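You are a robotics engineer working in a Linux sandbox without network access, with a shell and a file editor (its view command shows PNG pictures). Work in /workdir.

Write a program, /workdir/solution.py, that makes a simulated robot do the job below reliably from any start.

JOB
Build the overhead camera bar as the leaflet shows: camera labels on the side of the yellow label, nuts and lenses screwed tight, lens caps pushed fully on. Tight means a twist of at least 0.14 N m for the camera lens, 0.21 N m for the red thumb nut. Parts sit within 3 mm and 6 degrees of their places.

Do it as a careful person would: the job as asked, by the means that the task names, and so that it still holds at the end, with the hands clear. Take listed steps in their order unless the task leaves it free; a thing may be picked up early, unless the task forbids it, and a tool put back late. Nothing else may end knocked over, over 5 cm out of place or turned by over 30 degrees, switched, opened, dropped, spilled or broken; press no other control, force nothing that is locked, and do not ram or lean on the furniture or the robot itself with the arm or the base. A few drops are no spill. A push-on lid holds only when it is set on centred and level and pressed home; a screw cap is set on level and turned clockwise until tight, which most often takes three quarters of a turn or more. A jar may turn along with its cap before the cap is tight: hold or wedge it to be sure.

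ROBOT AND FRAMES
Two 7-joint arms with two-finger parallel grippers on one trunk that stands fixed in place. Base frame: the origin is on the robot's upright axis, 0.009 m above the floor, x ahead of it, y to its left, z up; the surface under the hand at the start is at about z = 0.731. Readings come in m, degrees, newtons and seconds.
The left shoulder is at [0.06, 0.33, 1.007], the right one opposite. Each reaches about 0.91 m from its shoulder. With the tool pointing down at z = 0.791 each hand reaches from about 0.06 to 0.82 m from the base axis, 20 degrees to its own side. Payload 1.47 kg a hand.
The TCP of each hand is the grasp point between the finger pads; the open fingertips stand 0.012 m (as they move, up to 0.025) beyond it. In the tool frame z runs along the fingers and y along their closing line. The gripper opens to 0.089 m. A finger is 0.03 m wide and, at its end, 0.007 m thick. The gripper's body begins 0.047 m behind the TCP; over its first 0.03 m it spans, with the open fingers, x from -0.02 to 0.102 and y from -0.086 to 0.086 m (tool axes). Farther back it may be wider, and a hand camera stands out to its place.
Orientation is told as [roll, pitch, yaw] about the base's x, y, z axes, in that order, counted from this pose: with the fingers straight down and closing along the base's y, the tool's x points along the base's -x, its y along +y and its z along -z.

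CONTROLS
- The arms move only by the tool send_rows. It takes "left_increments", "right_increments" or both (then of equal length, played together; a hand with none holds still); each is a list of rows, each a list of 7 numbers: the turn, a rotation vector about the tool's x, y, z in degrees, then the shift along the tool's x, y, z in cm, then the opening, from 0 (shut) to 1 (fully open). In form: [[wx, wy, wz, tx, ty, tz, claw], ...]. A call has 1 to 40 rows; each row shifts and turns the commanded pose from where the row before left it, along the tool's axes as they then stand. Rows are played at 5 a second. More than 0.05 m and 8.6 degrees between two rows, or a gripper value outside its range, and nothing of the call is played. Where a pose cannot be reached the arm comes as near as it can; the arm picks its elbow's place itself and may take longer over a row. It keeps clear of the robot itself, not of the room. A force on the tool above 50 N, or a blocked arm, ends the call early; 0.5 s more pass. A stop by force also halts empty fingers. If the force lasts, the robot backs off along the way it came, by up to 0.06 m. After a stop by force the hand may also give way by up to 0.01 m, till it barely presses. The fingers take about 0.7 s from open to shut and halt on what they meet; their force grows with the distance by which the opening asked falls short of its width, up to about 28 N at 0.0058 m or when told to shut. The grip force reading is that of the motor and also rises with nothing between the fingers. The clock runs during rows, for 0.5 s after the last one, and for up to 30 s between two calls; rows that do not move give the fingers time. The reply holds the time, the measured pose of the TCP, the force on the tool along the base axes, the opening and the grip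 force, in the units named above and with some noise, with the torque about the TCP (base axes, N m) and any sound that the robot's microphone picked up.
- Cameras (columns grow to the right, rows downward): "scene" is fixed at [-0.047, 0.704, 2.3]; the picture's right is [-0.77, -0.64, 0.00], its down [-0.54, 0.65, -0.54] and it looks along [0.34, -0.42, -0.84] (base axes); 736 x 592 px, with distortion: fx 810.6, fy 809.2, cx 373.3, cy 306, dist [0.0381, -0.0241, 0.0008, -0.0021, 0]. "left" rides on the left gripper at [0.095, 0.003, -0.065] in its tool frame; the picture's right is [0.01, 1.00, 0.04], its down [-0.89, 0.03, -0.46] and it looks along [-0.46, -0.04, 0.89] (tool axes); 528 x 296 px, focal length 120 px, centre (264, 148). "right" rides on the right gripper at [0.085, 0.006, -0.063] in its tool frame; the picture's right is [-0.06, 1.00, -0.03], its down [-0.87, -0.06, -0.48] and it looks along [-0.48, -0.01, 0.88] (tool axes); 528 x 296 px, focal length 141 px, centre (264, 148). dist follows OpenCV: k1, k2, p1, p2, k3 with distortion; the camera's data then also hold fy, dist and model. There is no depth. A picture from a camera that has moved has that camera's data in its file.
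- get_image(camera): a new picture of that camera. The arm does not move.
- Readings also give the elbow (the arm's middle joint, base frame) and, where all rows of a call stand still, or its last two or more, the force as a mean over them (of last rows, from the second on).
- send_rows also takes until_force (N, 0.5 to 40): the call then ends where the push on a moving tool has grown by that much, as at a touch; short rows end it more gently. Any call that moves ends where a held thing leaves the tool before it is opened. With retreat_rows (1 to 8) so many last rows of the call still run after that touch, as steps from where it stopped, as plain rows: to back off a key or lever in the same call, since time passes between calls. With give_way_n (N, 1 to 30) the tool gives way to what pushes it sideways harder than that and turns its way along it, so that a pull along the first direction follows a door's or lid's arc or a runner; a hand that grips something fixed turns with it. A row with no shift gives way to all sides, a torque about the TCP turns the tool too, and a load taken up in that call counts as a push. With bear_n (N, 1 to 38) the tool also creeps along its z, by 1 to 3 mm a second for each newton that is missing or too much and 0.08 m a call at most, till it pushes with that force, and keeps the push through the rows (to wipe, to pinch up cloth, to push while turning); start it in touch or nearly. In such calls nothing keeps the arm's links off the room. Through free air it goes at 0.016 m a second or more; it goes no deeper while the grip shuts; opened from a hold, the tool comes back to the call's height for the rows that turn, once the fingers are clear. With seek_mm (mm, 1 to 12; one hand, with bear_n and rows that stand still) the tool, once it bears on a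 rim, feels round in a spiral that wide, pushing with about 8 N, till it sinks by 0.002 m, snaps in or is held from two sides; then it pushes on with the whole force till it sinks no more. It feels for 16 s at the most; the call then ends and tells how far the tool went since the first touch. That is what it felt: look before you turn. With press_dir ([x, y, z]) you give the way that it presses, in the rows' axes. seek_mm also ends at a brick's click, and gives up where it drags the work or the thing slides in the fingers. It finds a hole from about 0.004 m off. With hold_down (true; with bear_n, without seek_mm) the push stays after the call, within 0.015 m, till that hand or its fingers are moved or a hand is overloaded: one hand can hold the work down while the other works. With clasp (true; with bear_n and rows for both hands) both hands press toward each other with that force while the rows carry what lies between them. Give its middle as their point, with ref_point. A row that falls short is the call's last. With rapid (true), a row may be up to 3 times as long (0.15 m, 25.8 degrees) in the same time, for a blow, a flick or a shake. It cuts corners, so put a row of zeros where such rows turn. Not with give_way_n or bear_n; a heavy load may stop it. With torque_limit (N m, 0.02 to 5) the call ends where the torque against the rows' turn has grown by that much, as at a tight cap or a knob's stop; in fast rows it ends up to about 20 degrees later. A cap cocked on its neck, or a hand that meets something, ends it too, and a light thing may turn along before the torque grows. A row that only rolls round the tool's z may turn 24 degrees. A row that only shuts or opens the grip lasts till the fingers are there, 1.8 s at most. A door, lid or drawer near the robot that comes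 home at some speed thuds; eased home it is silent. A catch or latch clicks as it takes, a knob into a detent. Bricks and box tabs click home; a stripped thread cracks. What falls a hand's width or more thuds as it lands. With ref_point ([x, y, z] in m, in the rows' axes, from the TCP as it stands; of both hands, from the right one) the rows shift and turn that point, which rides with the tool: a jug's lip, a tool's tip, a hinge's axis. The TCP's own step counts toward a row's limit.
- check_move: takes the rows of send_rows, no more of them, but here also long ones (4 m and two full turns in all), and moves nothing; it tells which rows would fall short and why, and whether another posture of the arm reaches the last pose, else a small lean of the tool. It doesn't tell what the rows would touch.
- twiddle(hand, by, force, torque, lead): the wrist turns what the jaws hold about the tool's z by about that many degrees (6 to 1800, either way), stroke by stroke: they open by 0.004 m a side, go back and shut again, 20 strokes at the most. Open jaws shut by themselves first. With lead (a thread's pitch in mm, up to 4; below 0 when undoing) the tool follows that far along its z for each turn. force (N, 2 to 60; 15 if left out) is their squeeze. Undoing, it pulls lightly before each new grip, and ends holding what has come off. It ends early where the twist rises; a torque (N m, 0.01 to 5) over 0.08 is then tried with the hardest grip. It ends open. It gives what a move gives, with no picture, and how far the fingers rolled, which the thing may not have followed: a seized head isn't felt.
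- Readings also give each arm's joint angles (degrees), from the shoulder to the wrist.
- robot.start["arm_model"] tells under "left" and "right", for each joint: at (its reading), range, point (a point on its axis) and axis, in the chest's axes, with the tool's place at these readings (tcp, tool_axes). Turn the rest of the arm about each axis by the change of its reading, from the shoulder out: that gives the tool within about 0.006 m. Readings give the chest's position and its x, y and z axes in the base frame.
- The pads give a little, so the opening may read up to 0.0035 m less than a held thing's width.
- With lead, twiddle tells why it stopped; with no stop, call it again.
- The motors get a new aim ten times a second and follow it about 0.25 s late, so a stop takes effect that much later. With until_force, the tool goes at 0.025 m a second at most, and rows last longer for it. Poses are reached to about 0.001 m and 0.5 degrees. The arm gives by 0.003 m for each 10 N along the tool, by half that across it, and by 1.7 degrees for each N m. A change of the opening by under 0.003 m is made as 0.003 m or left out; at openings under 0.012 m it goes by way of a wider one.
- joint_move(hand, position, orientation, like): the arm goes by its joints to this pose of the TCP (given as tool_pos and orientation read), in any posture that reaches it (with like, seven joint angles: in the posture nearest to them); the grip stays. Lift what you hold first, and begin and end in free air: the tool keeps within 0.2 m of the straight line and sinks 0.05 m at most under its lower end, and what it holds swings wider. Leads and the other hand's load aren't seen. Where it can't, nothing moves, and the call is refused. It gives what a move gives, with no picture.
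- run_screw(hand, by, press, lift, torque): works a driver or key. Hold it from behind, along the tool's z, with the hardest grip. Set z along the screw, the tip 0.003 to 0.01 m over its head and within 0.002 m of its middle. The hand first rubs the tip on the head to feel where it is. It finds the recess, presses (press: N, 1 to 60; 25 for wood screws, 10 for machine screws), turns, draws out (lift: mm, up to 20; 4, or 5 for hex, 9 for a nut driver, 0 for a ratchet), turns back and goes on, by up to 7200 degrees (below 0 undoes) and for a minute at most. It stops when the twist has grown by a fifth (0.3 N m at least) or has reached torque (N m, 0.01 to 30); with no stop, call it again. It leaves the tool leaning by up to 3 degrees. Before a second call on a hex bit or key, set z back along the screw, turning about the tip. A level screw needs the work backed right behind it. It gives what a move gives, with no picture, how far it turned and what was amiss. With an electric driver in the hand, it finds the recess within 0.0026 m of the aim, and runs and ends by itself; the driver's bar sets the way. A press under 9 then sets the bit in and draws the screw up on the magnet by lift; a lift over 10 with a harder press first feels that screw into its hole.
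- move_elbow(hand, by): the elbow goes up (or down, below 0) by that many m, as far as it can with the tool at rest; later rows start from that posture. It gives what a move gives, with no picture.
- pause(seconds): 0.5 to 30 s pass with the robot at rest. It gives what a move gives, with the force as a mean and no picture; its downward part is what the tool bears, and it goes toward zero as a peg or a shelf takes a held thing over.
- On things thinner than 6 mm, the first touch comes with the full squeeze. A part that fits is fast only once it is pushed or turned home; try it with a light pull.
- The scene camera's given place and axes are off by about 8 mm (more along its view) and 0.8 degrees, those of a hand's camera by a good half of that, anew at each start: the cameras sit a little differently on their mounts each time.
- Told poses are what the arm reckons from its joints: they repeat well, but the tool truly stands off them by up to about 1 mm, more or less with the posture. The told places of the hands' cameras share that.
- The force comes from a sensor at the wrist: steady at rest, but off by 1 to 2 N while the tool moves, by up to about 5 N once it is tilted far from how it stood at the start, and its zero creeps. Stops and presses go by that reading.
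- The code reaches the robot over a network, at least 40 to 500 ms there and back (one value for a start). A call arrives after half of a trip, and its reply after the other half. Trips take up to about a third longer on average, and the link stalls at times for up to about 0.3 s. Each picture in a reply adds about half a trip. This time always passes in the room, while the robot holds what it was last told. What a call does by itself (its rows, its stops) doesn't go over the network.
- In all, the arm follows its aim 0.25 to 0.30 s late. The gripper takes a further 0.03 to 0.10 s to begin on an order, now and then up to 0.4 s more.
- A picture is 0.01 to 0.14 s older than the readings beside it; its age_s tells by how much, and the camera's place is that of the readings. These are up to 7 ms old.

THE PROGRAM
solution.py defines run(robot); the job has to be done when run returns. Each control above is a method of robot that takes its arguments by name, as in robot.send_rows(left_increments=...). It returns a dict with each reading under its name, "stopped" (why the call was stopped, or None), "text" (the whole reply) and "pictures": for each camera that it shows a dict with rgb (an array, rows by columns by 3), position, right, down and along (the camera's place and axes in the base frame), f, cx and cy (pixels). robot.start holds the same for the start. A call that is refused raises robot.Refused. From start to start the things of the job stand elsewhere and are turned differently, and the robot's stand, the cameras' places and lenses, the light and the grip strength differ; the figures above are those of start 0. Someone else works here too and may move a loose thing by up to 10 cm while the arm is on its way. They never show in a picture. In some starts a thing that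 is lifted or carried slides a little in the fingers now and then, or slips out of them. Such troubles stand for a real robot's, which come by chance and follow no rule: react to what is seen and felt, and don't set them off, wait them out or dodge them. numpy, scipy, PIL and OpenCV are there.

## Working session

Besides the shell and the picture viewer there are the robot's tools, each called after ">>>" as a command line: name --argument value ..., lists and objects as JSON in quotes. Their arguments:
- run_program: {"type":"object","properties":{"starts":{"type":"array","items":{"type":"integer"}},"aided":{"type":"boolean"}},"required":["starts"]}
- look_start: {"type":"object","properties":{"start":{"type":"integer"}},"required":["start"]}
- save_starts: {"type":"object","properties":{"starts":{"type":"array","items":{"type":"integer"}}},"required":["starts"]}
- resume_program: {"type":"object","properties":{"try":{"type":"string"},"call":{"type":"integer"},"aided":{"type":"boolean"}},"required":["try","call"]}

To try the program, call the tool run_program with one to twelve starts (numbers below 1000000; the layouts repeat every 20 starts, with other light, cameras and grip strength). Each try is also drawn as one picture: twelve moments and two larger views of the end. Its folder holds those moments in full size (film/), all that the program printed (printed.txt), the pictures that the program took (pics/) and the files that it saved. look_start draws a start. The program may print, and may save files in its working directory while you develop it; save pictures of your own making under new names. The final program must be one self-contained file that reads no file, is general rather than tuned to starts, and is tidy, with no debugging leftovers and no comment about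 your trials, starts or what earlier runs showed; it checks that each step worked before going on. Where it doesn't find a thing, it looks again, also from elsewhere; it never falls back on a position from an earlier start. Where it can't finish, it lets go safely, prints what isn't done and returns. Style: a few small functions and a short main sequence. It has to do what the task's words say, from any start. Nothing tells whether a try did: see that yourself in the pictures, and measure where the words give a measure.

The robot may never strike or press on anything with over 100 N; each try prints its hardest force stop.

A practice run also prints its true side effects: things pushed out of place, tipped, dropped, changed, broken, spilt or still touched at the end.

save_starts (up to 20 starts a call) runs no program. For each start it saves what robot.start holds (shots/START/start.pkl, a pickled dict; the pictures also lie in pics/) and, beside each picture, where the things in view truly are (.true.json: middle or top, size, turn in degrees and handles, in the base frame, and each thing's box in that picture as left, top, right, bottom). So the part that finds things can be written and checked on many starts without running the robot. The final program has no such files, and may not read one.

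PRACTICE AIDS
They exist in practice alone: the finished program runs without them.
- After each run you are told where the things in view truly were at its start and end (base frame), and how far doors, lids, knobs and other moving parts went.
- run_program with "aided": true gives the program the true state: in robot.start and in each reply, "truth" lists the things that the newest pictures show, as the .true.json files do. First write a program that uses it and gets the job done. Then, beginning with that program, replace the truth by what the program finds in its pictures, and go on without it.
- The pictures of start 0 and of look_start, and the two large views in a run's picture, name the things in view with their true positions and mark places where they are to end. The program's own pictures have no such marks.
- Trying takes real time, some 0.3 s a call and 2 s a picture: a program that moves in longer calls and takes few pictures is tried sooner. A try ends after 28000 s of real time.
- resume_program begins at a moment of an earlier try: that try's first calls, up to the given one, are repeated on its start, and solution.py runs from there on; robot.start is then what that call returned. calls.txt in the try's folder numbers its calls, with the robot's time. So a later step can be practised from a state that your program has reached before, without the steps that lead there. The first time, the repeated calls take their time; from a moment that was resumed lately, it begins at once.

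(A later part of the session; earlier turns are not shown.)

```bash
cd /workdir && cat src/g_plan.py src/h_handle.py src/z_main.py; cat dev/log.py dev/off.py build.sh
```

```text
# ---------------------------------------------------------------- planning

@dataclass(frozen=True)
class Seat:
    """A part's place along the bar and the heights of its foot, in millimetres of the nominal size."""
    kind: str
    along: float
    entry: float  # where it first meets the work
    rest: float  # where it comes to rest
    home: float  # where it ends when fastened
    play: float = 3.5  # how much higher it may be felt to rest

    def part(self, bar, height=None):
        place = np.array([self.along, 0, height or self.rest]) * MM * bar.scale
        return Thing(self.kind, bar.pose @ shift(*place), bar.scale)

    def holds(self, thing, bar):
        wanted = self.part(bar)
        label_right = thing.kind != "camera" or thing.pose[:3, 1] @ wanted.pose[:3, 1] > 0.99
        return thing.upright and label_right and norm((thing.centre - wanted.centre) * [1, 1, 1.5]) < 3 * MM


@dataclass
class Grasp:
    arm: Arm
    pose: np.ndarray
    width: float
    lean: float
    tip_by: float


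FINGERTIPS_OVER_FOOT = {"camera": 15, "spacer": 8, "plate": -5, "nut": 6, "lens": 18, "ring light": 3, "cap": 2.5}
FINGER_PLAY = 0.014
PAD = np.mgrid[-15:16, 0:1, -30:1].reshape(3, -1).T * MM
TIPPING = [(60, -90), (-30, 90), (55, -90), (-35, 90)]
LEANS = (0, 15, -15, 25, -25, 35, 45, 55)


def grasp_pose(thing, table, yaw, lean, tip_by=0):
    """Where the tool holds a thing with its pads centred on it, and the width there."""
    pose = tool_pose(0 * Z, yaw, lean)
    width = 2 * thing.extent(pose[:3, 1])
    pad = apply(pose, PAD + finger_length(width) * Z)
    over_foot = FINGERTIPS_OVER_FOOT[thing.kind] if thing.pose[2, 2] > 0.7 else 3
    height = max(thing.foot + (min(over_foot, 6) if lean else over_foot) * MM, table + 1.5 * MM) - pad[:, 2].min()
    point = -pad[pad[:, 2] + height < thing.centre[2] + thing.extent(Z)].mean(0) * LEVEL
    if tip_by:
        downward = -np.sign(tip_by) * turn(z=yaw)[:3, 0]
        point -= downward * max(((pad + point) @ downward).max() - thing.extent(downward) + 3.5 * MM, 0)
    return shift(*thing.centre * LEVEL + point + height * Z) @ pose, width


def grasps(bench, thing, stances):
    """The grasps that can be made with the given leans and tippings, the easiest first."""
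    yaws = np.arange(0, 360, 15)
    if thing.kind == "plate":
        yaws = heading(thing.pose[:, 0]) + yaws[::12]
    elif thing.kind == "camera" or thing.lying or thing.askew:
        axes = thing.pose[:3, :3].T
        across = axes[np.abs(axes[:, 2]).argmin()] if thing.kind == "camera" else np.cross(Z, axes[2])
        yaws = heading(across) + 90 + yaws[::12 if thing.askew else 6]
    rated = []
    for (lean, tip_by), yaw in itertools.product(stances, yaws):
        if tip_by and thing.lying and np.sign(tip_by) * turn(z=yaw)[:3, 0] @ thing.pose[:3, 2] < 0.5:
            continue
        pose, width = grasp_pose(thing, bench.table, yaw, lean, tip_by)
        by_the_ends = abs(pose[:3, 1] @ thing.pose[:3, 2])
        rated += [(bench.ease(arm, pose, width + FINGER_PLAY, thing) * (1 - abs(lean) / 100) / (1 + by_the_ends),
                   Grasp(arm, pose, width, lean, tip_by)) for arm in bench.arms]
    return [grasp for ease, grasp in sorted(rated, key=lambda entry: -entry[0]) if ease > 0.03]


def destinations(bench, thing, grasp, options):
    """Those of the options, copies of a thing, to which a grasp can take it, the easiest first."""
    eases = [bench.ease(grasp.arm, option.pose @ inv(thing.pose) @ grasp.pose, grasp.width + FINGER_PLAY, thing)
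             for option in options]
    return [options[k] for k in np.argsort(eases)[::-1] if eases[k] > 0.1]


def seating_move(bench, thing, seat):
    """A grasp and a destination that take a thing straight to its seat, or None."""
    wanted = seat.part(bench.bar)
    options = [wanted.moved(wanted.pose @ turn(z=yaw))
               for yaw in range(0, 360, {"camera": 360, "plate": 180}.get(thing.kind, 15))]
    for grasp in grasps(bench, thing, [(lean, 0) for lean in (LEANS if thing.kind == "plate" else [0])]):
        for goal in destinations(bench, thing, grasp, options):
            return grasp, goal
    return None


def resting_places(bench, thing, grasp):
    """Copies of a thing, set down from a grasp on free spots of the table."""
    tipped = thing.turned(turn(*grasp.tip_by * grasp.pose[:3, 1] @ thing.pose[:3, :3]), bench.table).levelled()
    if thing.kind == "plate":
        on_rest = [thing.moved(bench.fixtures[-1].pose @ spin) for spin in QUARTERS[::2]]
        yield from destinations(bench, thing, grasp, on_rest)
    centred = shift(*-tipped.centre * LEVEL) @ tipped.pose
    for spot in bench.free_spots:
        options = [thing.moved(shift(*spot * LEVEL) @ turn(z=yaw) @ centred) for yaw in range(0, 360, 20)]
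        yield from [goal for goal in destinations(bench, thing, grasp, options)
                    if bench.room(goal.points, thing) > 0.03]


def staging_move(bench, thing, seat):
    """A grasp and a destination on the table from which a thing can be taken further, or None."""
    tipping = [] if thing.levelled().upright else grasps(bench, thing, TIPPING)
    for grasp in tipping[:4] + grasps(bench, thing, [(lean, 0) for lean in LEANS])[:6]:
        for goal in resting_places(bench, thing, grasp):
            if seating_move(bench, goal, seat) if goal.upright else grasps(bench, goal, TIPPING):
                return grasp, goal
    return None


# ---------------------------------------------------------------- handling

def approach(bench, arm, pose, thing, clearance):
    """Brings a hand close over a pose at a thing, and makes sure that the thing is still there."""
    bench.go_over(arm, pose)
    arm.move(shift(z=clearance) @ pose, 0.02)
    seen = thing.moved(thing.pose)
    judge(seen, [arm.look()], [other for other in bench.things if other is not thing])
    looked_again = norm(thing.centre - bench.last_alarm) < 1.5 * MM
    if (seen.score < RECOGNISED or norm(seen.centre - thing.centre) > 3 * MM) and not looked_again:
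        bench.last_alarm = thing.centre
        raise Trouble(f"the {thing.kind} has moved")
    return seen


def reach_round(bench, grasp, thing):
    grasp.arm.claw = (grasp.width + FINGER_PLAY) / FULL_OPENING
    approach(bench, grasp.arm, grasp.pose, thing, 0.04)
    if grasp.arm.lower(grasp.pose[2, 3], 4 * MM, 3) > 1.5 * MM:
        raise Trouble("the fingers met something")


def pick(bench, thing, grasp):
    arm = grasp.arm
    reach_round(bench, grasp, thing)
    arm.set_opening(0)
    if abs(arm.read("opening") + MM - grasp.width) > 3.5 * MM:
        release(arm)
        raise Trouble(f"the grip missed the {thing.kind}")
    bench.loose.remove(thing)
    held = thing.moved(inv(arm.pose) @ thing.pose)
    arm.held = held.moved(shift(y=-held.centre[1]) @ held.pose)


def release(arm):
    arm.held = None
    arm.set_opening(arm.read("opening") + 0.01)


def look_in_hand(arm, held, doubts):
    """Takes a view and fits a held part to it; returns the view and the part, in the tool's frame."""
    view = arm.look()
    view.held.pose = view.tool @ held.pose
    judge(view.held, [view], [], doubts, slack=8)
    return view, replace(view.held, pose=inv(view.tool) @ view.held.pose)


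def set_down(bench, arm, goal):
    pose = goal.pose @ inv(arm.held.pose)
    bench.go_over(arm, pose)
    arm.move(shift(z=0.025) @ pose, 0.02)
    arm.lower(pose[2, 3] - 3 * MM, 1.5 * MM, 2)
    if not arm.holding:
        raise Trouble(f"the {goal.kind} slipped out")
    release(arm)
    bench.loose.append(goal)


def insert(arm, entry, rest, play):
    """Feels the held part on to the work, which it meets with the tool at one height and rests on at the other."""
    unloaded = arm.read("force")
    for radius in np.array([1.5, 1.5, 2, 2.5, 3, 3]) * MM:
        if not arm.lower(max(min(entry, arm.aim[2, 3]) - 5 * MM, rest - 2 * MM), 0.6 * MM, 2):
            arm.lower(rest - 2 * MM, 1.5 * MM, 3)
        if not arm.holding:
            break
        if arm.pose[2, 3] < rest + play:
            return
        arm.wiggle(radius)
        arm.play([shift(*np.clip(arm.read("force") - unloaded, -3, 3) * LEVEL * 0.4 * MM) @ arm.aim])
    raise Trouble(f"the {arm.held.kind} does not go on")


def put_in_seat(bench, arm, goal, seat):
    on_bar, depth = inv(bench.bar.pose) @ goal.pose, (seat.entry - seat.rest) * MM * bench.scale
    _, at_first = look_in_hand(arm, arm.held, FLAT)
    pose, views = goal.pose @ inv(arm.held.pose), []
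    if goal.kind == "plate":
        bench.go_over(arm, max((pose @ shift(y=aside) for aside in (-0.08, 0.08)),
                               key=lambda beside: bench.ease(arm, at_height(beside, bench.table + CRUISE), 0)))
        views.append(arm.look())
    bench.go_over(arm, pose)
    for clearance in (0.015, 0.004):
        view, now = look_in_hand(arm, at_first, UP_AND_DOWN)
        views.append(view)
        if now.score < 0.5 * at_first.score:
            raise Trouble(f"the {goal.kind} has turned in the fingers")
        if judge(bench.bar, views, bench.things) < RECOGNISED:
            raise Trouble("the bar has moved")
        goal.pose = bench.bar.pose @ on_bar
        pose = goal.pose @ inv(now.pose @ inv(at_first.pose) @ arm.held.pose)
        arm.move(at_height(pose, arm.aim[2, 3]))
        if arm.lower(pose[2, 3] + depth + clearance, 5 * MM, 4):
            raise Trouble(f"the {goal.kind} met something")
    insert(arm, pose[2, 3] + depth, pose[2, 3], seat.play * MM)
    release(arm)
    bench.loose.append(goal)


def carry(bench, thing, grasp, goal, seat=None):
    """Takes a thing to a seat or, with none given, to a place on the table; it never ends holding it."""
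    arm = grasp.arm
    pick(bench, thing, grasp)
    try:
        if seat:
            put_in_seat(bench, arm, goal, seat)
        else:
            set_down(bench, arm, goal)
    except Trouble:
        bench.lift(arm)
        if arm.holding:
            set_down(bench, arm, next(resting_places(bench, thing, grasp), thing))
        else:
            arm.held = None
            bench.loose.append(thing.moved(shift(*(arm.pose[:3, 3] - thing.centre) * LEVEL) @ thing.pose))
            bench.inspect(bench.loose[-1], may_have_fallen=True)
        raise


# ---------------------------------------------------------------- the job

SEATS = [Seat(kind, along, *heights) for kind, places, *heights in (
    ("camera", POCKETS, 20, 14, 14, 1.7),
    ("spacer", STUDS, 71.5, 20, 20),
    ("plate", [0], 71.5, 50, 50),
    ("nut", STUDS, 71.5, 60.7, 55),
    ("lens", POCKETS, 58, 56.9, 54),
    ("ring light", POCKETS, 94, 55, 55),
    ("cap", POCKETS, 94, 85, 85)) for along in places]
THREADS = {"nut": (1.0, 0.28), "lens": (0.8, 0.21)}  # lead in mm, torque in N m
CAP_FORCE = 36


def place(bench, seat):
    """Brings a part to its seat, by way of the table if need be, and makes sure that it sits there."""
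    parts = [thing for thing in bench.loose if thing.kind == seat.kind]
    thing = min(parts, key=lambda part: norm(part.centre - seat.part(bench.bar).centre), default=None)
    for _ in range(7 if thing else 0):
        bench.inspect(thing)
        if seat.holds(thing, bench.bar):
            return thing
        seating = thing.upright and seating_move(bench, thing, seat)
        if not (move := seating or staging_move(bench, thing, seat)):
            break
        grasp, goal = move
        carry(bench, thing, grasp, goal, seating and seat)
        thing = goal
    bench.survey()
    raise Trouble(f"no {seat.kind} can be brought to its place")


def grasp_at(bench, part):
    for grasp in grasps(bench, part, [(0, 0)]):
        return grasp
    raise Trouble(f"the {part.kind} is out of reach")


def screw_tight(bench, seat, part):
    """Screws a part down; tells whether it came tight after about the turns that its thread has."""
    grasp, (lead, torque) = grasp_at(bench, part), THREADS[seat.kind]
    arm, thread = grasp.arm, 360 * (seat.rest - seat.home) / lead
    reach_round(bench, grasp, bench.bar)
    rolled, stopped = 0, None
    while not stopped and rolled < 2 * thread:
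        stopped = arm.call("twiddle", hand=arm.name, by=1440, lead=lead, torque=torque)
        rolled += arm.reply["fingers rolled"]
    tight = "torque asked for" in (stopped or "") and rolled > thread / 2
    for _ in range(0 if tight or not stopped else int(rolled / 900) + 1):
        if arm.call("twiddle", hand=arm.name, by=-1080, lead=-lead, torque=2 * torque):
            release(arm)
            break
    bench.lift(arm)
    arm.swing(at_height(grasp.pose, arm.aim[2, 3]))
    return tight


def press_home(bench, cap):
    """Presses a cap down with the shut fingers; tells whether it is fully on."""
    grasp = grasp_at(bench, cap)
    arm, on_top = grasp.arm, cap.centre[2] + cap.extent(Z) + finger_length(0)
    arm.claw = 0.0
    approach(bench, arm, at_height(grasp.pose, on_top), bench.bar, 0.012)
    arm.lower(on_top - 3 * MM, MM, 3)
    arm.play([arm.aim] * 15, bear_n=CAP_FORCE)
    return abs(arm.pose[2, 3] - on_top) < 2.5 * MM


def mount(bench, seat):
    """Puts a part in its seat and fastens it; one that won't fasten is taken off again."""
    part, fast = place(bench, seat), True
    if seat.kind in THREADS:
        fast = screw_tight(bench, seat, part)
    elif seat.kind == "cap":
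        fast = press_home(bench, part)
    if not fast:
        if move := staging_move(bench, part, seat):
            carry(bench, part, *move)
        raise Trouble(f"the {seat.kind} does not come tight")
    bench.add_to_bar(seat)


def insist(bench, step, *arguments):
    """Does a step; after any trouble it looks at the bar afresh and tries again."""
    for _ in range(7):
        try:
            return step(bench, *arguments)
        except Trouble as trouble:
            print(f"{trouble}; trying again")
        with contextlib.suppress(Trouble):
            if bench.bar:
                bench.inspect(bench.bar)
    return step(bench, *arguments)


def run(robot):
    bench = Bench(robot, SEATS)
    try:
        insist(bench, Bench.survey)
        insist(bench, Bench.inspect, bench.bar)
        for seat in SEATS:
            insist(bench, mount, seat)
    except Trouble as trouble:
        print(f"stopped: {trouble}")
        print("not done:", ", ".join(seat.kind for seat in bench.open_seats))
    for arm in bench.arms:
        with contextlib.suppress(Trouble):
            bench.park(arm)


# ---------------- dev logging
import pickle, time, traceback
np.set_printoptions(precision=1, suppress=True, linewidth=250)
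_N = {'camera bar':'bar','clamp plate':'plate','blue camera':'camera','ring light':'ring light','orange lens cap':'cap','bar spacer':'spacer','camera lens':'lens','red thumb nut':'nut'}
_S = dict(n=2, bench=None, truth=[], clock=0, calls=0, depth=0)
def log(*a):
    with open('log.txt', 'a') as f: print('%6.1f c%d p%d' % (_S['clock'], _S['calls'], _S['n']), *a, file=f)
def vs_truth(t):
    ts = [u for u in _S['truth'] if _N.get(u['name']) == t.kind]
    if not ts: return ''
    u = min(ts, key=lambda u: norm(u['centre'] - t.centre))
    c = t.centre if t.kind != 'bar' else t.pose[:3, 3] + u['size'][2] / 2 * Z
    return 'err %s yaw %.0f tilt %s' % ((c - u['centre']) * 1000, wrap(heading(t.pose[:, 0]) - u['yaw']) if t.kind in SQUARE else 0, u['tilt'])
def desc(t): return '%s %s up%.0f h%.0f sc%.2f' % (t.kind, t.centre * 1000, t.pose[2, 2], heading(t.pose[:, 2 if t.lying else 0]), t.score)
def pack(t): return (t.kind, t.pose.copy(), t.scale, [(s.centre, s.half, s.corner, s.colour) for s in t.shape.solids] if t.kind == 'bar' else None)
def state(b):
    return dict(table=b.table, scale=b.scale, bar=b.bar and pack(b.bar), loose=[pack(t) for t in b.loose], fixtures=[pack(t) for t in b.fixtures], spots=np.array(b.free_spots), seats=len(b.open_seats), parked=[a.name for a in b.parked], calls=_S['calls'],
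                arms={a.name: dict(mount=a.mount, mount_error=a.mount_error, calibrated=a.calibrated, white=a.white, claw=a.claw, aim=a.aim, held=a.held and pack(a.held)) for a in b.arms})
class Spy:
    def __init__(s, robot): s.robot = robot; s.start = robot.start; s.Refused = robot.Refused
    def __getattr__(s, name):
        def f(**k):
            _S['calls'] += 1
            r = getattr(s.robot, name)(**k); _S['clock'] = r.get('clock', _S['clock'])
            if name == 'get_image':
                _S['n'] += 1; _S['truth'] = r.get('truth') or []
                if b := _S['bench']:
                    a = [a for a in b.arms if a.name == k['camera']][0]; p = dict(r['pictures'][a.name]); del p['rgb']
                    with open('views.pkl', 'ab') as o: pickle.dump(dict(p, n=_S['n'], cam=a.name, opening=a.read('opening'), truth=_S['truth'], state=state(b)), o)
            else:
                h = k.get('hand') or ('left' if 'left_increments' in k else 'right')
                if r.get('sound') or name == 'twiddle' or 'bear_n' in k or (r['stopped'] and 'as much as was asked' not in r['stopped']):
                    log('  !', name, r['stopped'], r.get('sound', ''), r.get('fingers rolled', ''), np.array(r[h + '_tool_pos']) * 1000, r[h + '_force'], r[h + '_opening'])
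            return r
        return f
def hook(owner, name, after=None, before=None):
    inner = getattr(owner, name) if owner else globals()[name]
    def f(*a, **k):
        if before: before(*a, **k)
        try: r = inner(*a, **k)
        except Trouble as e:
            if not hasattr(e, 'told'): e.told = 1; log('TROUBLE in', name, e)
            raise
        if after: after(r, *a, **k)
        return r
    f.__name__ = name
    setattr(owner, name, f) if owner else globals().__setitem__(name, f)
hook(Bench, '__init__', lambda r, b, *a: _S.update(bench=b))
hook(Bench, 'survey', lambda r, b, *a: log('survey table %.1f scale %.4f' % (b.table * 1000, b.scale), len(b.loose), *['\n      ' + desc(t) for t in b.things[:-2]]))
hook(Bench, 'touch_table', lambda r, b: log('touched %.1f' % (b.table * 1000)), lambda b: log('seen %.1f' % (b.table * 1000)))
hook(Bench, 'inspect', lambda r, b, t, *a, **k: log('inspect', desc(t), vs_truth(t)))
hook(Bench, 'go_over')
hook(Bench, 'add_to_bar', lambda r, b, s: (log('DONE', s.kind, s.along), pickle.dump(state(b), open('state%d.pkl' % _S['calls'], 'wb'))))
hook(None, 'approach', lambda r, b, a, p, t, c: log(' approach', (r.centre - t.centre) @ a.aim[:3, :3] * 1000, 'sc%.2f' % r.score))
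hook(None, 'pick', lambda r, b, t, g: log(' picked', g.arm.name, 'lean', g.lean, g.tip_by, 'w %.1f/%.1f' % (g.arm.read('opening') * 1000, g.width * 1000), g.arm.read('force'), 'J', g.arm.read('joint angles')))
hook(None, 'look_in_hand', lambda r, a, *t: log('  hold', r[1].centre * 1000, 'sc%.2f' % r[1].score, vs_truth(r[1].moved(r[0].tool @ r[1].pose))))
hook(None, 'insert', lambda r, a, e, z, p: log('  in %.1f' % (1000 * (a.pose[2, 3] - z)), a.read('force')), lambda a, e, z, p: (_S.update(depth=z), log('  bar', desc(_S['bench'].bar), vs_truth(_S['bench'].bar), 'lag', (a.pose - a.aim)[:3, 3] * 1000, a.read('force'))))
hook(Arm, 'wiggle', lambda r, a, *k: log('  wiggled at %.1f' % (1000 * (a.pose[2, 3] - _S['depth'])), a.read('force')))
for _f in ('mount', 'place', 'screw_tight', 'press_home', 'put_in_seat', 'set_down'): hook(None, _f)
_run = run
def run(robot):
    t0 = time.time()
    try: _run(Spy(robot))
    except Exception: log(traceback.format_exc()); print(traceback.format_exc()[-600:])
    print('end clock', _S['clock'], 'real', round(time.time() - t0), 'cpu', round(time.process_time()))
# offline helpers: exec src and load recorded views
import glob,pickle,types,sys,time,os
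for f in sorted(glob.glob('/workdir/src/[a-y]_*.py')): exec(compile(open(f).read(),f,'exec'))
np.set_printoptions(precision=4,suppress=True,linewidth=200)
NAMES={'camera bar':'bar','clamp plate':'plate','blue camera':'camera','ring light':'ring light','orange lens cap':'cap','bar spacer':'spacer','camera lens':'lens','red thumb nut':'nut'}
def load(run):
    raw=pickle.load(open(f'/workdir/runs/{run}/views.pkl','rb')); arms={}; views=[]
    for v in raw:
        if v['cam'] not in arms:
            a=Arm.__new__(Arm); a.name=v['cam']; a.side=1 if a.name=='left' else -1; a.shoulder=np.array([.06,.33*a.side,1.007]); a.mount=v['mount']; a.mount_error=np.eye(4); a.calibrated=False; a.held=None; a.white=np.ones(3)*180; arms[a.name]=a
        w=View(arms[v['cam']],v,v['opening']); w.tag=v['tag']; w.raw=v; views.append(w)
    return [arms[k] for k in sorted(arms)],views
def truth_things(views):
    T={}
    for v in views:
        for t in v.raw['truth']: T[t['name'],tuple(t['centre'])]=t
    s=[t['size'][0]/.35 for t in T.values() if t['name']=='camera bar'][0]; out=[]
    for t in T.values():
        if t['name'] not in NAMES: continue
        k=NAMES[t['name']]; P=shift(*t['centre'])@turn(z=t['yaw'])
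        if t['tilt']==90: P=P@turn(y=-90)
        out.append(Thing(k,P@shift(z=-t['size'][2]/2),s))
    z0=np.mean([t.pose[2,3] for t in out if t.kind not in('lens','plate')])
    for t in out:
        if t.kind not in('lens','plate'): t.pose[2,3]=z0
    return out
def crop(view,thing,others=(),size=300,zoom=None,draw=True,centre=None,span=None):
    pts,px,nr=view.edges(thing,others)
    if len(px)<3: return np.zeros((size,size,3),np.uint8)
    c=(px.min(0)+px.max(0))/2 if centre is None else view.project(centre); r=span or (px.max(0)-px.min(0)).max()/2+6
    k=size/2/r; M=np.array([[k,0,size/2-k*c[0]],[0,k,size/2-k*c[1]]])
    im=cv2.warpAffine(np.ascontiguousarray(view.raw['rgb'][:,:,::-1]),M,(size,size),flags=cv2.INTER_CUBIC)
    im=(255*(im/255.)**.7).astype(np.uint8)
    if draw:
        for p in px@M[:,:2].T+M[:,2]: cv2.circle(im,tuple(np.round(p*16).astype(int)),14,(0,255,0),-1,cv2.LINE_AA,4)
    return im
def sheet(ims,n=5,name='/workdir/tmp/m.png'):
    ims=list(ims)
    while len(ims)%n: ims.append(ims[0]*0)
    cv2.imwrite(name,np.vstack([np.hstack(ims[i:i+n]) for i in range(0,len(ims),n)]))
def err6(P): return np.r_[P[:3,3]*1000,turn_between(np.eye(4),P)]
def calibrated(n):
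    arms,views=load(f'010_start{n}' if n<20 else f'021_start{n}'); views=[v for v in views if n<20 or v.tag=='early']; errs,ts=pickle.load(open(f'/workdir/tmp/cal{n}.pkl','rb'))
    for a,e in zip(arms,errs): a.mount_error=e; a.calibrated=True
    return arms,views,[Thing(*t) for t in ts]
def regress(sets,maxd=.22):
    from collections import defaultdict
    G=defaultdict(list)
    for views,things in sets:
        for v in views:
            for t in things:
                if norm(t.pose[:3,3]-v.pose[:3,3])>maxd+(.1 if t.kind in('bar','plate') else 0): continue
                m=v.match(t,things)
                if not m: continue
                push=m.slopes()[0][:,:3]@t.frame[:3,:3]; miss=m.misses()
                for k,s in enumerate(SHAPES[t.kind]):
                    q=m.points-s.centre; b=np.abs(q[:,:2])-s.half[:2]+s.corner
                    on=np.abs(norm(np.maximum(b,0),axis=1)-s.corner)<1e-4
                    n=unit(np.maximum(b,0)*np.sign(q[:,:2]))
                    for name,sel in (('top',np.abs(q[:,2]-s.half[2])<1e-6),('bot',np.abs(q[:,2]+s.half[2])<1e-6),('side',np.abs(q[:,2])<s.half[2]-1e-6)):
                        i=on&sel
                        G[t.kind,tuple(np.round(np.r_[2*s.half[:2],s.centre[2]-s.half[2],s.centre[2]+s.half[2]]*1000,1).tolist()),name].append(np.c_[(push[i,:2]*n[i]).sum(1)/2000,push[i,2]/1000,miss[i],m.weights[i]])
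    for key,r in G.items():
        r=np.vstack(r)
        if len(r)<150: continue
        x=np.zeros(2)
        for _ in range(20):
            w=r[:,3]/(1+((r[:,2]-r[:,:2]@x)/.7)**2)**2; x=np.linalg.solve(r[:,:2].T*w@r[:,:2]+np.eye(2),r[:,:2].T*w@r[:,2])
        print(key,len(r),'dD %.2f dz %.2f mad %.2f w %.2f'%(*x,np.median(np.abs(r[:,2]-r[:,:2]@x)),r[:,3].mean()))
exec(open('/workdir/src/z_main.py').read())
def unpack(p):
    t=Thing(*p[:3])
    if p[3]: t.shape=Shape(*[Solid(*s) for s in p[3]])
    return t
class Rec:
    def __init__(s,run):
        s.dir=glob.glob(f'/workdir/runs/{run}')[0]; s.raw={}
        with open(s.dir+'/views.pkl','rb') as f:
            while f.peek(1): v=pickle.load(f); s.raw[v['n']]=v
        s.files=sorted([f for f in glob.glob(s.dir+'/pics/*.png') if not os.path.basename(f).startswith('000')],key=lambda f:int(os.path.basename(f).split('_')[0]))
        s.files=s.files[len(s.files)-len(s.raw):]; s.first=min(s.raw)
    def bench(s,n):
        st=s.raw[n]['state']; b=Bench.__new__(Bench); b.arms=[]
        for name,d in st['arms'].items():
            a=Arm.__new__(Arm); a.name=name; a.side=1 if name=='left' else -1; a.shoulder=np.array([.06,.33*a.side,1.007]); a.__dict__.update(d); a.held=d['held'] and unpack(d['held']); b.arms.append(a)
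        b.table,b.scale,b.free_spots=st['table'],st['scale'],list(st['spots']); b.bar=st['bar'] and unpack(st['bar']); b.loose=[unpack(p) for p in st['loose']]; b.fixtures=[unpack(p) for p in st['fixtures']]
        b.open_seats=SEATS[len(SEATS)-st['seats']:]; b.parked={a for a in b.arms if a.name in st['parked']}
        return b
    def view(s,n,b=None):
        b=b or s.bench(n); v=dict(s.raw[n]); v['rgb']=cv2.imread(s.files[n-s.first])[:,:,::-1]
        w=View(b.arms[v['cam']=='right'],v,v['opening']); w.raw=v; w.bench=b; w.n=n; return w
def overlay(v,things,k=1.4):
    im=cv2.resize(np.ascontiguousarray(v.raw['rgb'][:,:,::-1]),None,fx=k,fy=k,interpolation=cv2.INTER_CUBIC)
    for t in things:
        for p in (v.edges(t,things)[1]+.5)*k-.5: cv2.circle(im,tuple(np.round(p*16).astype(int)),10,(0,255,0),-1,cv2.LINE_AA,4)
    cv2.putText(im,str(v.n),(5,20),0,.6,(0,0,255),2); return im
def held(v): return v.arm.held.moved(v.tool@v.arm.held.pose)
#!/bin/bash
# build.sh [extra files...]: concatenates src into solution.py
cd /workdir
if [ $# -gt 0 ]; then cat src/[a-y]_*.py "$@" > solution.py; else cat src/*.py > solution.py; fi
python3 -m py_compile solution.py && wc -l solution.py
```

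```bash
cd /workdir && cat dev/t17.py dev/par.sh dev/t16.py dev/show.py dev/t15.py; ls runs | tail -30; df -h . | tail -1
```

```text
exec(open('/workdir/dev/off.py').read())
for run in sys.argv[1:]:
    if run.startswith('021'):
        arms,vs,ts=calibrated(int(run[9:])); table=np.median([t.foot for t in ts])
    else:
        r=Rec(run); b=r.bench(46); table=b.table; vs=[r.view(n,b) for n in range(r.first,45)]
    t0=time.time(); L=find_leaflet(vs,table); c=replace(L,kind='printed caps'); print(run,'%.1fs'%(time.time()-t0),'%.2f'%L.scale,L.pose[:3,3],'%.1f'%(heading(L.pose[:,1])-90),'%.2f'%judge(c,best_views(vs,c,4),[]))
    pickle.dump((L.pose,L.scale),open(f'tmp/leaf_{run}.pkl','wb'))
    g=np.mgrid[0.12:-0.02:-0.001,0.235:-0.235:-0.001,0:1][...,0].transpose(1,2,0); P=apply(L.frame,g)
    acc=np.zeros(P.shape); tot=np.zeros(P.shape[:2])+1e-9
    for v in vs:
        w=v.shows(P)*np.maximum((v.eye-L.pose[:3,3])@L.pose[:3,2]-.03,0)**2/norm(P-v.eye,axis=-1)**8
        acc+=w[...,None]*v.colours(P); tot+=w
    im=np.uint8(np.clip(acc/tot[...,None]*200,0,255))[:,:,::-1].copy()
    for x in (30,440): cv2.line(im,(x,0),(x,30),(0,0,255)); cv2.circle(im,(x,120),2,(0,0,255))
    cv2.putText(im,run,(40,135),0,.4,(0,0,255)); cv2.imwrite(f'tmp/leaf_{run}.png',im)
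#!/bin/bash
# par.sh script args...: runs the script on two halves of the args
s=$1; shift; a=("$@"); h=$(( (${#a[@]}+1)/2 )); export OMP_NUM_THREADS=1 OPENBLAS_NUM_THREADS=1
python3 $s "${a[@]:0:$h}" > /workdir/tmp/a.txt 2>&1 & python3 $s "${a[@]:$h}" > /workdir/tmp/b.txt 2>&1; wait; cat /workdir/tmp/a.txt /workdir/tmp/b.txt
# replay an inspect from recorded views: RUN last_pic kind fallen
exec(open('/workdir/dev/off.py').read())
def replay(run,ns,kind,fallen=True):
    r=Rec(run); b=r.bench(ns[0]); vs=[r.view(n,b) for n in ns]; eye=np.mean([v.eye for v in vs],0)
    t=min([t for t in b.loose if t.kind==kind],key=lambda t:norm(t.centre-eye)); oth=[o for o in b.things if o is not t]; t0=time.time()
    found=[best_way_round(t,vs,oth,tumbled=fallen or kind=='lens')]+b.search(t,1,vs,oth,fallen)+b.search_bar(kind,vs)
    print(run,ns,'%.1fs'%(time.time()-t0),'truth',[(u['centre'],u['yaw'],u['tilt']) for u in r.raw[ns[-1]]['truth'] if NAMES.get(u['name'])==kind and norm(u['centre']-t.centre)<.16])
    for f in found: print('   %.2f'%f.score,f.centre,'tilt %.0f yaw %.0f'%(np.degrees(np.arccos(np.clip(f.pose[2,2],-1,1))),heading(f.pose[:,0])),'ov %.2f'%f.overlap(b.bar),b.open_seats[0].holds(f,b.bar))
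    best=max(found,key=lambda f:f.score*(norm(f.centre-t.centre)<.16))
    return [crop(v,best,oth,size=250,draw=d) for v in vs[:3] for d in (0,1)]
if __name__=='__main__':
    ims=[]
    for a in sys.argv[1:]:
        run,n0,n1,kind=a.split(','); ims+=replay(run,list(range(int(n0),int(n1)+1)),kind)
    sheet(ims,6)
exec(open('/workdir/dev/off.py').read())
ims=[]; R={}
for a in sys.argv[1:]:
    if 'start' in a: r=Rec(a); continue
    v=r.view(int(a)); b=v.bench; ims.append(overlay(v,[t for t in b.things if 'stand' not in t.kind and 'rest' not in t.kind]+([held(v)] if v.arm.held else []),1.3))
sheet(ims,2)
import sys
s=open('/workdir/dev/t14.py').read()
s=s.replace("for n in map(int,sys.argv[1:]):","""_g=Bench.go_over
def g2(self,arm,goal):
    try: _g(self,arm,goal)
    except Trouble:
        goal=at_height(goal,self.table+CRUISE)
        print(arm.name,'from',arm.aim[:3,3],arm.yaw(arm.aim),np.round(arm.joints(arm.aim)),'to',goal[:3,3],arm.yaw(goal),np.round(arm.joints(goal)))
        stops=[arm.drawn_in(arm.aim), arm.drawn_in(goal), goal]
        for leg in zip([arm.aim]+stops,stops): print('   ',''.join('.' if self.is_free(arm,p) else 'o' if arm.joints(p,.25) else ' J%.3f'%norm((p[:3,3]-WRIST_DROP*p[:3,2])[:2]) for p in arm.way(*leg)))
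        raise
Bench.go_over=g2
for n in map(int,sys.argv[1:]):""")
exec(s)
015_start21
016_start21
017_start21
018_start21
019_start21
020_start21
021_start22
021_start23
021_start25
021_start26
021_start27
021_start28
021_start39
021_start40
022_start101
022_start103
023_start101
023_start102
023_start103
023_start107
024_start101
024_start102
024_start103
024_start104
025_start101
025_start103
025_start105
025_start106
025_start107
025_start109
/dev/vda        252G  3.1G   79G   4% /
```

```bash
cd /workdir && grep -v "^      " runs/025_start107/log.txt | cut -c1-170 | grep -v "hold\|approach\|  bar \|  in " | head -150
```

```text
 125.3 c89 p44 seen 740.0
 154.8 c95 p44 touched 734.2
 154.8 c95 p44 survey table 734.2 scale 0.9340 17 
 196.3 c102 p47 inspect bar [ 624.7 -287.6  767.6] up1 h-102 sc0.43 err [ 0.7  0.4 -0.3] yaw 0 tilt 0
 210.2 c108 p50 inspect camera [745.5 -31.1 754.8] up1 h177 sc0.31 err [ 0.5  0.9 -0.2] yaw 1 tilt 0
 220.0 c113 p51  picked right lean 15 0 w 37.5/37.4 [-0.3  0.2  0.8] J [ 20.2  61.7   9.   59.7 -20.2  46.7  38.7]
 244.6 c125 p54 inspect camera [444.3   5.8 754.8] up1 h137 sc0.32 err [ 0.3  0.8 -0.2] yaw -0 tilt 0
 256.9 c130 p55  picked right lean 0 0 w 37.5/37.4 [-0.5  0.3  0.7] J [ 29.3  25.3  11.9 119.   -8.3  36.6  90.3]
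 279.5 c141 p58   wiggled at 3.8 [-0.9  0.3 -0.2]
 295.9 c152 p61 inspect camera [ 648.9 -172.7  767.9] up1 h-102 sc0.35 err [ 0.9  0.3 -0.1] yaw -0 tilt 0
 295.9 c152 p61 DONE camera -125
 307.1 c158 p64 inspect camera [757.2  78.2 754.8] up1 h-99 sc0.36 err [ 0.2  1.2 -0.2] yaw 2 tilt 0
 327.3 c166 p65  picked left lean 15 0 w 37.5/37.4 [-0.9  0.5  0.2] J [20.8 58.1 -0.4 66.5 -4.2 40.6 14. ]
 351.6 c178 p68 inspect camera [444.6   5.2 754.8] up1 h-38 sc0.33 err [-0.4  0.2 -0.2] yaw 1 tilt 0
 371.0 c186 p69  picked right lean 0 0 w 37.5/37.4 [-0.5  0.4  0.5] J [ 39.4  24.6   1.7 119.   -1.1  36.6  -9.8]
 393.4 c197 p72   wiggled at 3.0 [-0.3  1.1  0. ]
 408.4 c207 p75 inspect camera [ 625.  -287.6  767.9] up1 h-102 sc0.36 err [ 1.   0.4 -0.1] yaw -1 tilt 0
 408.4 c207 p75 DONE camera 0
 421.8 c213 p78 inspect camera [703.6 147.2 754.8] up1 h87 sc0.33 err [-0.4  1.2 -0.2] yaw 0 tilt 0
 440.9 c220 p79  picked left lean 0 0 w 37.5/37.4 [-0.3  0.2 -0.3] J [  0.6  55.5  24.3  69.6 -22.8  59.8  24.3]
 467.2 c233 p82 inspect camera [444.4   5.9 754.8] up1 h48 sc0.33 err [-0.6  0.9 -0.2] yaw 1 tilt 0
 486.9 c241 p83  picked right lean 0 0 w 37.5/37.4 [-1.   0.   0.9] J [ 40.4  24.7   0.7 119.   -0.3  36.4  -6.4]
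 512.1 c253 p86   wiggled at 2.9 [-1.   2.  -0.5]
 528.3 c263 p89 inspect camera [ 600.9 -403.3  767.9] up1 h-103 sc0.36 err [ 0.9 -0.3 -0.1] yaw -1 tilt 0
 528.3 c263 p89 DONE camera 125
 543.6 c270 p92 inspect spacer [ 822.  -179.6  748.3] up1 h33 sc0.46 err [0.  0.4 0.3] yaw 0 tilt 0
 554.4 c276 p93  picked right lean 25 0 w 16.7/16.4 [-1.1  0.7  1. ] J [  6.9  64.1   1.9  57.5  21.2  40.1 -51.8]
 582.9 c289 p96 inspect spacer [444.4   5.3 748.3] up1 h-58 sc0.46 err [0.4 0.3 0.3] yaw 0 tilt 0
 591.4 c294 p97  picked right lean 0 0 w 16.1/16.4 [-0.8  0.3  0.8] J [ 40.2  25.4   0.9 119.3  -1.1  35.3  -3. ]
 612.3 c305 p100   wiggled at 45.3 [-2.8  2.   0.7]
 634.1 c316 p103 inspect spacer [ 636.9 -230.   766.9] up1 h-111 sc0.51 err [ 0.9  1.  -0.1] yaw 0 tilt 0
 634.1 c316 p103 DONE spacer -62.5
 653.9 c325 p106 inspect spacer [627.6 184.8 748.3] up1 h4 sc0.48 err [-0.4 -0.2  0.3] yaw 0 tilt 0
 665.2 c330 p107  picked left lean 0 0 w 16.7/16.4 [-0.1  0.1  0. ] J [15.9 36.9 -1.9 99.7  1.9 43.5 -1.9]
 692.0 c342 p110 inspect spacer [444.1   6.5 748.3] up1 h-43 sc0.48 err [ 0.1 -0.5  0.3] yaw 0 tilt 0
 711.3 c350 p111  picked right lean 0 0 w 16.4/16.4 [-1.   0.5  0.7] J [ 40.6  25.5   0.7 119.   -0.5  35.7  -3.3]
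 732.3 c361 p114   wiggled at 45.7 [-1.6  0.1  0.4]
 754.0 c372 p117 inspect spacer [ 613.  -345.9  766.9] up1 h-108 sc0.50 err [ 1.   0.1 -0.1] yaw 0 tilt 0
 754.0 c372 p117 DONE spacer 62.5
 764.4 c379 p120 inspect plate [ 705.2 -271.4  747.6] up1 h78 sc0.67 err [ 1.2  0.6 -1.4] yaw -0 tilt 0
 780.9 c384 p121  picked right lean -15 0 w 43.1/43.0 [-1.4  0.5  0.8] J [ -1.3  55.3  18.   68.7 -31.4  67.1 -52.9]
 813.7 c405 p128 inspect plate [ 625.  -287.8  783.3] up1 h78 sc0.58 err [ 1.   1.2 -0.7] yaw 0 tilt 0
 813.7 c405 p128 DONE plate 0
 831.8 c411 p131 inspect nut [ 512.1 -245.7  742.2] up1 h-60 sc0.37 
 841.3 c416 p132  picked right lean 0 0 w 25.1/25.2 [-1.1  0.5  0.6] J [  0.1  19.   10.1 130.6  -6.5  31.1   0.2]
 861.4 c427 p135   wiggled at 6.6 [ 0.5  2.8 -0.2]
 879.5 c438 p138 inspect nut [ 636.3 -230.6  798.9] up1 h-94 sc0.47 
 948.5 c443 p139   ! twiddle None  1090.0 [ 635.5 -230.7  820.8] [-1.1, 0.9, 0.5] 0.0375
1008.4 c444 p139   ! twiddle None  900.0 [ 636.6 -230.5  819.2] [-1.1, 0.9, 0.4] 0.0375
1032.2 c445 p139   ! twiddle the twist at the wrist rose to the torque asked for  133.0 [ 635.6 -229.9  819.7] [-1.3, 1.1, 0.3] 0.0375
1036.7 c447 p139 DONE nut -62.5
1049.1 c454 p142 inspect nut [ 413.2 -659.4  742.2] up1 h-69 sc0.37 
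1057.8 c459 p143  picked right lean 0 0 w 25.1/25.2 [-1.4  0.8  0.3] J [-42.5  21.9  -0.5 125.5   0.2  32.7   2. ]
1090.6 c479 p149 inspect nut [ 612.7 -345.9  798.9] up1 h-42 sc0.46 
1161.1 c484 p150   ! twiddle None  1090.0 [ 613.  -345.8  820.5] [-1.1, 0.4, -0.2] 0.0384
1220.8 c485 p150   ! twiddle None  900.0 [ 612.3 -345.5  818.5] [-1.0, 0.6, 0.1] 0.0381
1244.8 c486 p150   ! twiddle the twist at the wrist rose to the torque asked for  133.0 [ 612.5 -344.9  818. ] [-1.1, 0.4, 0.2] 0.0375
1249.5 c488 p150 DONE nut 62.5
1258.3 c494 p153 inspect lens [514.4 -78.1 749.4] up0 h-21 sc0.53 err [ 1.4 -0.1  0.4] yaw 0 tilt 90
1279.1 c502 p154  picked left lean 0 0 w 29.5/30.3 [-0.4  0.3  0.1] J [41.1 41.6  1.  92.4 -0.9 46.  21.1]
1303.8 c514 p157 inspect lens [446.6   9.1 749.4] up0 h-41 sc0.56 err [0.6 0.1 0.4] yaw 0 tilt 90
1314.3 c519 p158  picked left lean -30 90 w 30.1/30.3 [ 0.6 -0.9  0.2] J [38.2 47.7  2.6 79.8 -2.3 82.6  0. ]
1343.7 c531 p161 inspect lens [444.5   5.6 752.9] up1 h-160 sc0.41 err [ 0.5 -0.4 -0.1] yaw 0 tilt 0
1362.9 c539 p162  picked right lean 0 0 w 30.1/30.3 [-1.1  0.6  0.5] J [ 40.9  24.1   0.2 119.2   0.   36.7  -3.9]
1391.0 c558 p168 inspect lens [ 648.9 -173.1  806.1] up1 h155 sc0.34 err [ 0.9  0.9 -0.9] yaw 0 tilt 0
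1462.6 c563 p169   ! twiddle None  1070.0 [ 647.5 -173.3  828.3] [-0.9, 0.3, 0.0] 0.045
1517.9 c564 p169   ! twiddle the twist at the wrist rose to the torque asked for  670.0 [ 647.7 -173.8  826.9] [-0.6, 0.3, 0.0] 0.0443
1522.1 c566 p169 DONE lens -125
1532.8 c573 p172 inspect lens [514.2 117.9 749.4] up0 h3 sc0.53 err [0.2 0.9 0.4] yaw 0 tilt 90
1551.8 c581 p173  picked left lean -30 90 w 30.1/30.3 [ 0.8  0.1 -0.1] J [18.7 44.9  0.9 85.1 11.  78.4 18. ]
1582.4 c594 p176 inspect lens [444.7   6.3 752.9] up1 h2 sc0.43 err [-0.3  0.3 -0.1] yaw 0 tilt 0
1600.9 c602 p177  picked right lean 0 0 w 30.1/30.3 [-0.9  0.5  0.4] J [ 40.7  24.4   0.4 118.9  -0.3  36.8  -3.7]
1629.4 c620 p183 inspect lens [ 625.7 -288.8  806.1] up1 h-113 sc0.36 err [ 1.7  0.2 -0.9] yaw 0 tilt 0
1699.5 c625 p184   ! twiddle None  1070.0 [ 623.8 -288.3  828.4] [-0.6, 0.4, 0.4] 0.045
1756.9 c626 p184   ! twiddle the twist at the wrist rose to the torque asked for  671.0 [ 623.9 -289.1  827.1] [-0.5, 0.3, 0.2] 0.0443
1761.1 c628 p184 DONE lens 0
1892.2 c720 p227 survey table 734.2 scale 0.9340 7 
1892.2 c720 p227 TROUBLE in inspect the lens was not where it should be
1936.2 c729 p230 inspect bar [ 624.5 -288.6  778.1] up1 h-102 sc0.32 err [ 1.5  0.4 -0.3] yaw 0 tilt 0
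1960.3 c735 p233 inspect lens [642.6  -7.5 749.4] up0 h-102 sc0.55 err [0.6 0.5 0.4] yaw 0 tilt 90
1972.2 c740 p234  picked right lean 0 0 w 29.5/30.3 [-0.9  0.8  0.2] J [ 22.7  53.2   9.4  72.   -9.4  55.5 -44.4]
1996.0 c752 p237 inspect lens [445.1   3.9 749.4] up0 h-142 sc0.53 err [0.1 0.9 0.4] yaw 0 tilt 90
2016.9 c760 p238  picked left lean -30 90 w 29.5/30.3 [-0.4 -0.8  0.5] J [ 50.7  26.5   0.2 120.1 -47.3  43.1 -53.6]
2048.9 c772 p241 inspect lens [443.4   5.  752.9] up1 h-135 sc0.42 err [ 0.4 -0.  -0.1] yaw 0 tilt 0
2069.1 c780 p242  picked right lean 0 0 w 30.1/30.3 [-0.8  0.6  0.3] J [ 40.2  24.    0.8 119.5  -0.2  36.5  -4. ]
2098.6 c798 p248 inspect lens [ 600.9 -403.8  806.1] up1 h155 sc0.32 err [ 0.9  0.2 -0.9] yaw 0 tilt 0
2168.5 c803 p249   ! twiddle None  1080.0 [ 600.2 -403.6  828.4] [-0.5, 0.7, 0.4] 0.0443
2225.5 c804 p249   ! twiddle the twist at the wrist rose to the torque asked for  670.0 [ 600.2 -403.2  827.3] [-0.8, 0.6, 0.3] 0.0443
2229.8 c806 p249 DONE lens 125
2239.1 c812 p252 inspect ring light [ 786.5 -306.1  740.8] up1 h17 sc0.37 err [ 0.5 -0.1 -0.2] yaw 0 tilt 0
2250.6 c817 p253  picked right lean 15 0 w 49.9/50.4 [-1.   0.4  0.6] J [ -6.3  57.1   9.9  69.4  -0.7  41.1 -31.5]
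2277.4 c829 p256 inspect ring light [444.5   5.3 740.8] up1 h-62 sc0.35 err [ 0.5  0.3 -0.2] yaw 0 tilt 0
2288.5 c834 p257  picked right lean 0 0 w 50.5/50.4 [-0.8  0.5  0.5] J [ 27.9  27.   13.3 119.1 -10.3  35.1   3.1]
2321.6 c853 p263 inspect ring light [ 648.8 -173.5  792.2] up1 h-26 sc0.49 err [0.8 0.5 0.2] yaw 0 tilt 0
2321.6 c853 p263 DONE ring light -125
2333.3 c860 p266 inspect ring light [ 447.7 -421.8  740.8] up1 h45 sc0.37 err [ 0.7  0.2 -0.2] yaw 0 tilt 0
2342.8 c865 p267  picked right lean 0 0 w 50.8/50.4 [-0.8  0.4  0.4] J [-17.5  10.9   3.9 144.   -1.7  25.1   2.8]
2363.2 c876 p270   wiggled at 35.6 [-1.   0.5  0.4]
2369.9 c879 p270   wiggled at 33.9 [-1.1  0.8  0.2]
2390.1 c890 p273 inspect ring light [ 625.5 -289.1  792.2] up1 h145 sc0.46 err [1.5 0.9 0.2] yaw 0 tilt 0
2390.1 c890 p273 DONE ring light 0
2401.4 c897 p276 inspect ring light [ 479.6 -694.8  740.8] up1 h26 sc0.35 err [ 1.6  0.2 -0.2] yaw 0 tilt 0
2411.9 c902 p277  picked right lean 0 0 w 49.6/50.4 [-0.8  0.1  0.5] J [-38.2  33.1  -3.  107.8   2.5  39.2   2.5]
2414.4 c904 p278   ! send_rows stopped in row 9 (right hand): the held thing left the tool; the commanded pose is now the measured one   [ 479.3 -694.3  893.7] [-1.0, 0.3
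2414.4 c904 p278 TROUBLE in go_over stopped in row 9 (right hand): the held thing left the tool; the commanded pose is now the measured one
2423.9 c910 p281 inspect ring light [ 478.3 -693.5  740.8] up-1 h-160 sc0.38 err [ 1.3 -0.5 -0.2] yaw 0 tilt 0
2443.8 c916 p284 inspect bar [ 624.5 -288.3  778.1] up1 h-102 sc0.32 err [ 1.5  0.7 -0.3] yaw 0 tilt 0
2470.8 c922 p287 inspect ring light [ 478.6 -693.3  740.8] up-1 h-170 sc0.38 err [ 1.6 -0.3 -0.2] yaw 0 tilt 0
2483.3 c927 p288  picked right lean 0 0 w 49.6/50.4 [-1.1  0.4  0.4] J [-30.4  33.4 -11.3 108.1   9.5  39.4  -2.1]
2514.1 c940 p291 inspect ring light [444.4   5.5 740.8] up-1 h-94 sc0.38 err [ 0.4  0.5 -0.2] yaw 0 tilt 0
2524.2 c945 p292  picked right lean 0 0 w 50.8/50.4 [-1.2  0.2  0.5] J [ 45.5  26.4  -4.4 119.2   3.6  34.7  -6.4]
2546.7 c957 p295 inspect ring light [444.2   5.6 740.8] up-1 h-78 sc0.38 err [ 0.2  0.6 -0.2] yaw 0 tilt 0
2558.9 c962 p296  picked right lean 0 0 w 50.8/50.4 [-1.   0.1  0.4] J [ 46.2  26.4  -5.  119.2   4.1  34.7  -6.6]
2581.5 c974 p299 inspect ring light [443.4   5.8 740.8] up-1 h-56 sc0.36 err [ 0.4  0.8 -0.2] yaw 0 tilt 0
2593.8 c979 p300  picked right lean -30 90 w 50.5/50.4 [-1.5 -0.3  0.2] J [46.2 47.6 -9.8 80.8 11.  82.2  3.1]
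2624.1 c991 p303 inspect ring light [445.5   7.6 759.5] up-0 h150 sc0.42 err [0.5 0.6 0.5] yaw 0 tilt 90
2648.3 c1002 p307 inspect bar [ 624.7 -288.2  778.1] up1 h-102 sc0.32 err [ 1.7  0.8 -0.3] yaw 0 tilt 0
2675.8 c1008 p310 inspect ring light [445.9   7.6 759.5] up-0 h150 sc0.41 err [0.9 0.6 0.5] yaw 0 tilt 90
2688.8 c1014 p311  picked right lean -30 90 w 49.9/50.4 [-1.   0.4  1.1] J [ 52.9  26.1  -0.7 121.3 -49.7  39.8 -56.3]
2719.0 c1026 p314 inspect ring light [443.9   6.4 740.8] up1 h-149 sc0.27 err [-0.1  0.4 -0.2] yaw 0 tilt 180
2737.6 c1037 p318 inspect bar [ 624.5 -288.4  778.1] up1 h-102 sc0.32 err [ 1.5  0.6 -0.3] yaw 0 tilt 0
2767.5 c1044 p321 inspect ring light [444.    6.4 740.8] up-1 h176 sc0.39 err [-0.   0.4 -0.2] yaw 0 tilt 180
2786.6 c1049 p322  picked right lean 0 0 w 49.9/50.4 [-0.9 -0.2  0.6] J [ 37.9  26.4   3.4 119.2  -2.7  34.7  -1.8]
2809.5 c1061 p325 inspect ring light [444.1   5.4 740.8] up-1 h164 sc0.39 err [ 0.1  0.4 -0.2] yaw 0 tilt 180
2821.1 c1066 p326  picked right lean 0 0 w 49.9/50.4 [-1.  -0.2  0.6] J [ 40.9  26.1   0.2 119.8   0.1  34.   -4. ]
2843.7 c1078 p329 inspect ring light [443.5   5.9 740.8] up-1 h150 sc0.40 
2864.2 c1086 p330  picked left lean -30 90 w 50.5/50.4 [ 0.5 -0.9 -0.4] J [37.3 45.8  1.3 83.6  3.2 80.4  7. ]
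2894.2 c1098 p333 inspect ring light [447.1  -0.2 759.5] up0 h-149 sc0.33 err [-0.9 -0.2  0.5] yaw 0 tilt 90
2925.2 c1111 p337 inspect bar [ 624.5 -288.3  778.1] up1 h-102 sc0.33 err [ 1.5  0.7 -0.3] yaw 0 tilt 0
2953.7 c1118 p340 inspect ring light [447.8   0.1 759.5] up0 h-150 sc0.29 err [-0.2  0.1  0.5] yaw 0 tilt 90
2975.5 c1126 p341  picked left lean -30 90 w 49.9/50.4 [-0.5 -0.6 -0.1] J [ 52.   25.5  -0.5 122.2 -50.4  39.5 -56.3]
3005.9 c1138 p344 inspect ring light [445.    5.8 740.8] up1 h64 sc0.36 err [-0.  -0.2 -0.2] yaw 0 tilt 0
3025.1 c1146 p345  picked right lean 0 0 w 50.5/50.4 [-1.  -0.8  0.2] J [ 39.9  26.5   1.2 118.9  -0.8  34.7  -3.4]
3046.4 c1157 p348   wiggled at 33.5 [-1.2 -0.9  0. ]
3067.6 c1169 p351 inspect ring light [ 601.3 -403.4  792.2] up1 h93 sc0.46 err [1.3 0.6 0.2] yaw 0 tilt 0
3067.6 c1169 p351 DONE ring light 125
3078.2 c1175 p354 inspect cap [ 750.4 -426.   739.8] up1 h15 sc0.42 err [ 1.4  0.  -0.2] yaw 0 tilt 0
3086.7 c1180 p355  picked right lean 0 0 w 35.7/35.5 [-0.9 -1.1  0.1] J [-12.3  62.    8.6  56.   -8.5  62.7 -34.2]
3107.4 c1191 p358   wiggled at 5.4 [-0.5 -0.4  0.2]
3123.4 c1201 p361 inspect cap [ 648.3 -174.   819.2] up1 h-19 sc0.53 err [ 0.3  1.  -0.8] yaw 0 tilt 0
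3136.5 c1206 p362   ! send_rows None   [ 650.3 -173.3  849.9] [-15.2, -5.2, 35.3] 0.0
3136.5 c1206 p362 DONE cap -125
3138.2 c1207 p362 TROUBLE in go_over the arm fell short
3149.9 c1214 p365 inspect bar [ 624.7 -288.5  779.5] up1 h-102 sc0.33 err [ 0.7  0.5 -0.3] yaw 0 tilt 0
3178.3 c1220 p368 inspect cap [ 553.6 -482.   739.8] up1 h14 sc0.42 err [ 1.6  0.  -0.2] yaw 0 tilt 0
3189.1 c1225 p369  picked right lean 0 0 w 35.7/35.5 [-0.7 -1.6  0.5] J [ -8.7  27.1  -8.5 118.3   6.9  34.9  68.1]
3219.3 c1244 p375 inspect cap [ 624.3 -288.7  819.2] up1 h100 sc0.42 err [ 1.3  0.3 -0.8] yaw 0 tilt 0
3232.5 c1249 p376   ! send_rows None   [ 625.8 -288.4  849.3] [-15.7, -3.4, 35.9] 0.0
3232.5 c1249 p376 DONE cap 0
3234.2 c1250 p376 TROUBLE in go_over the arm fell short
```

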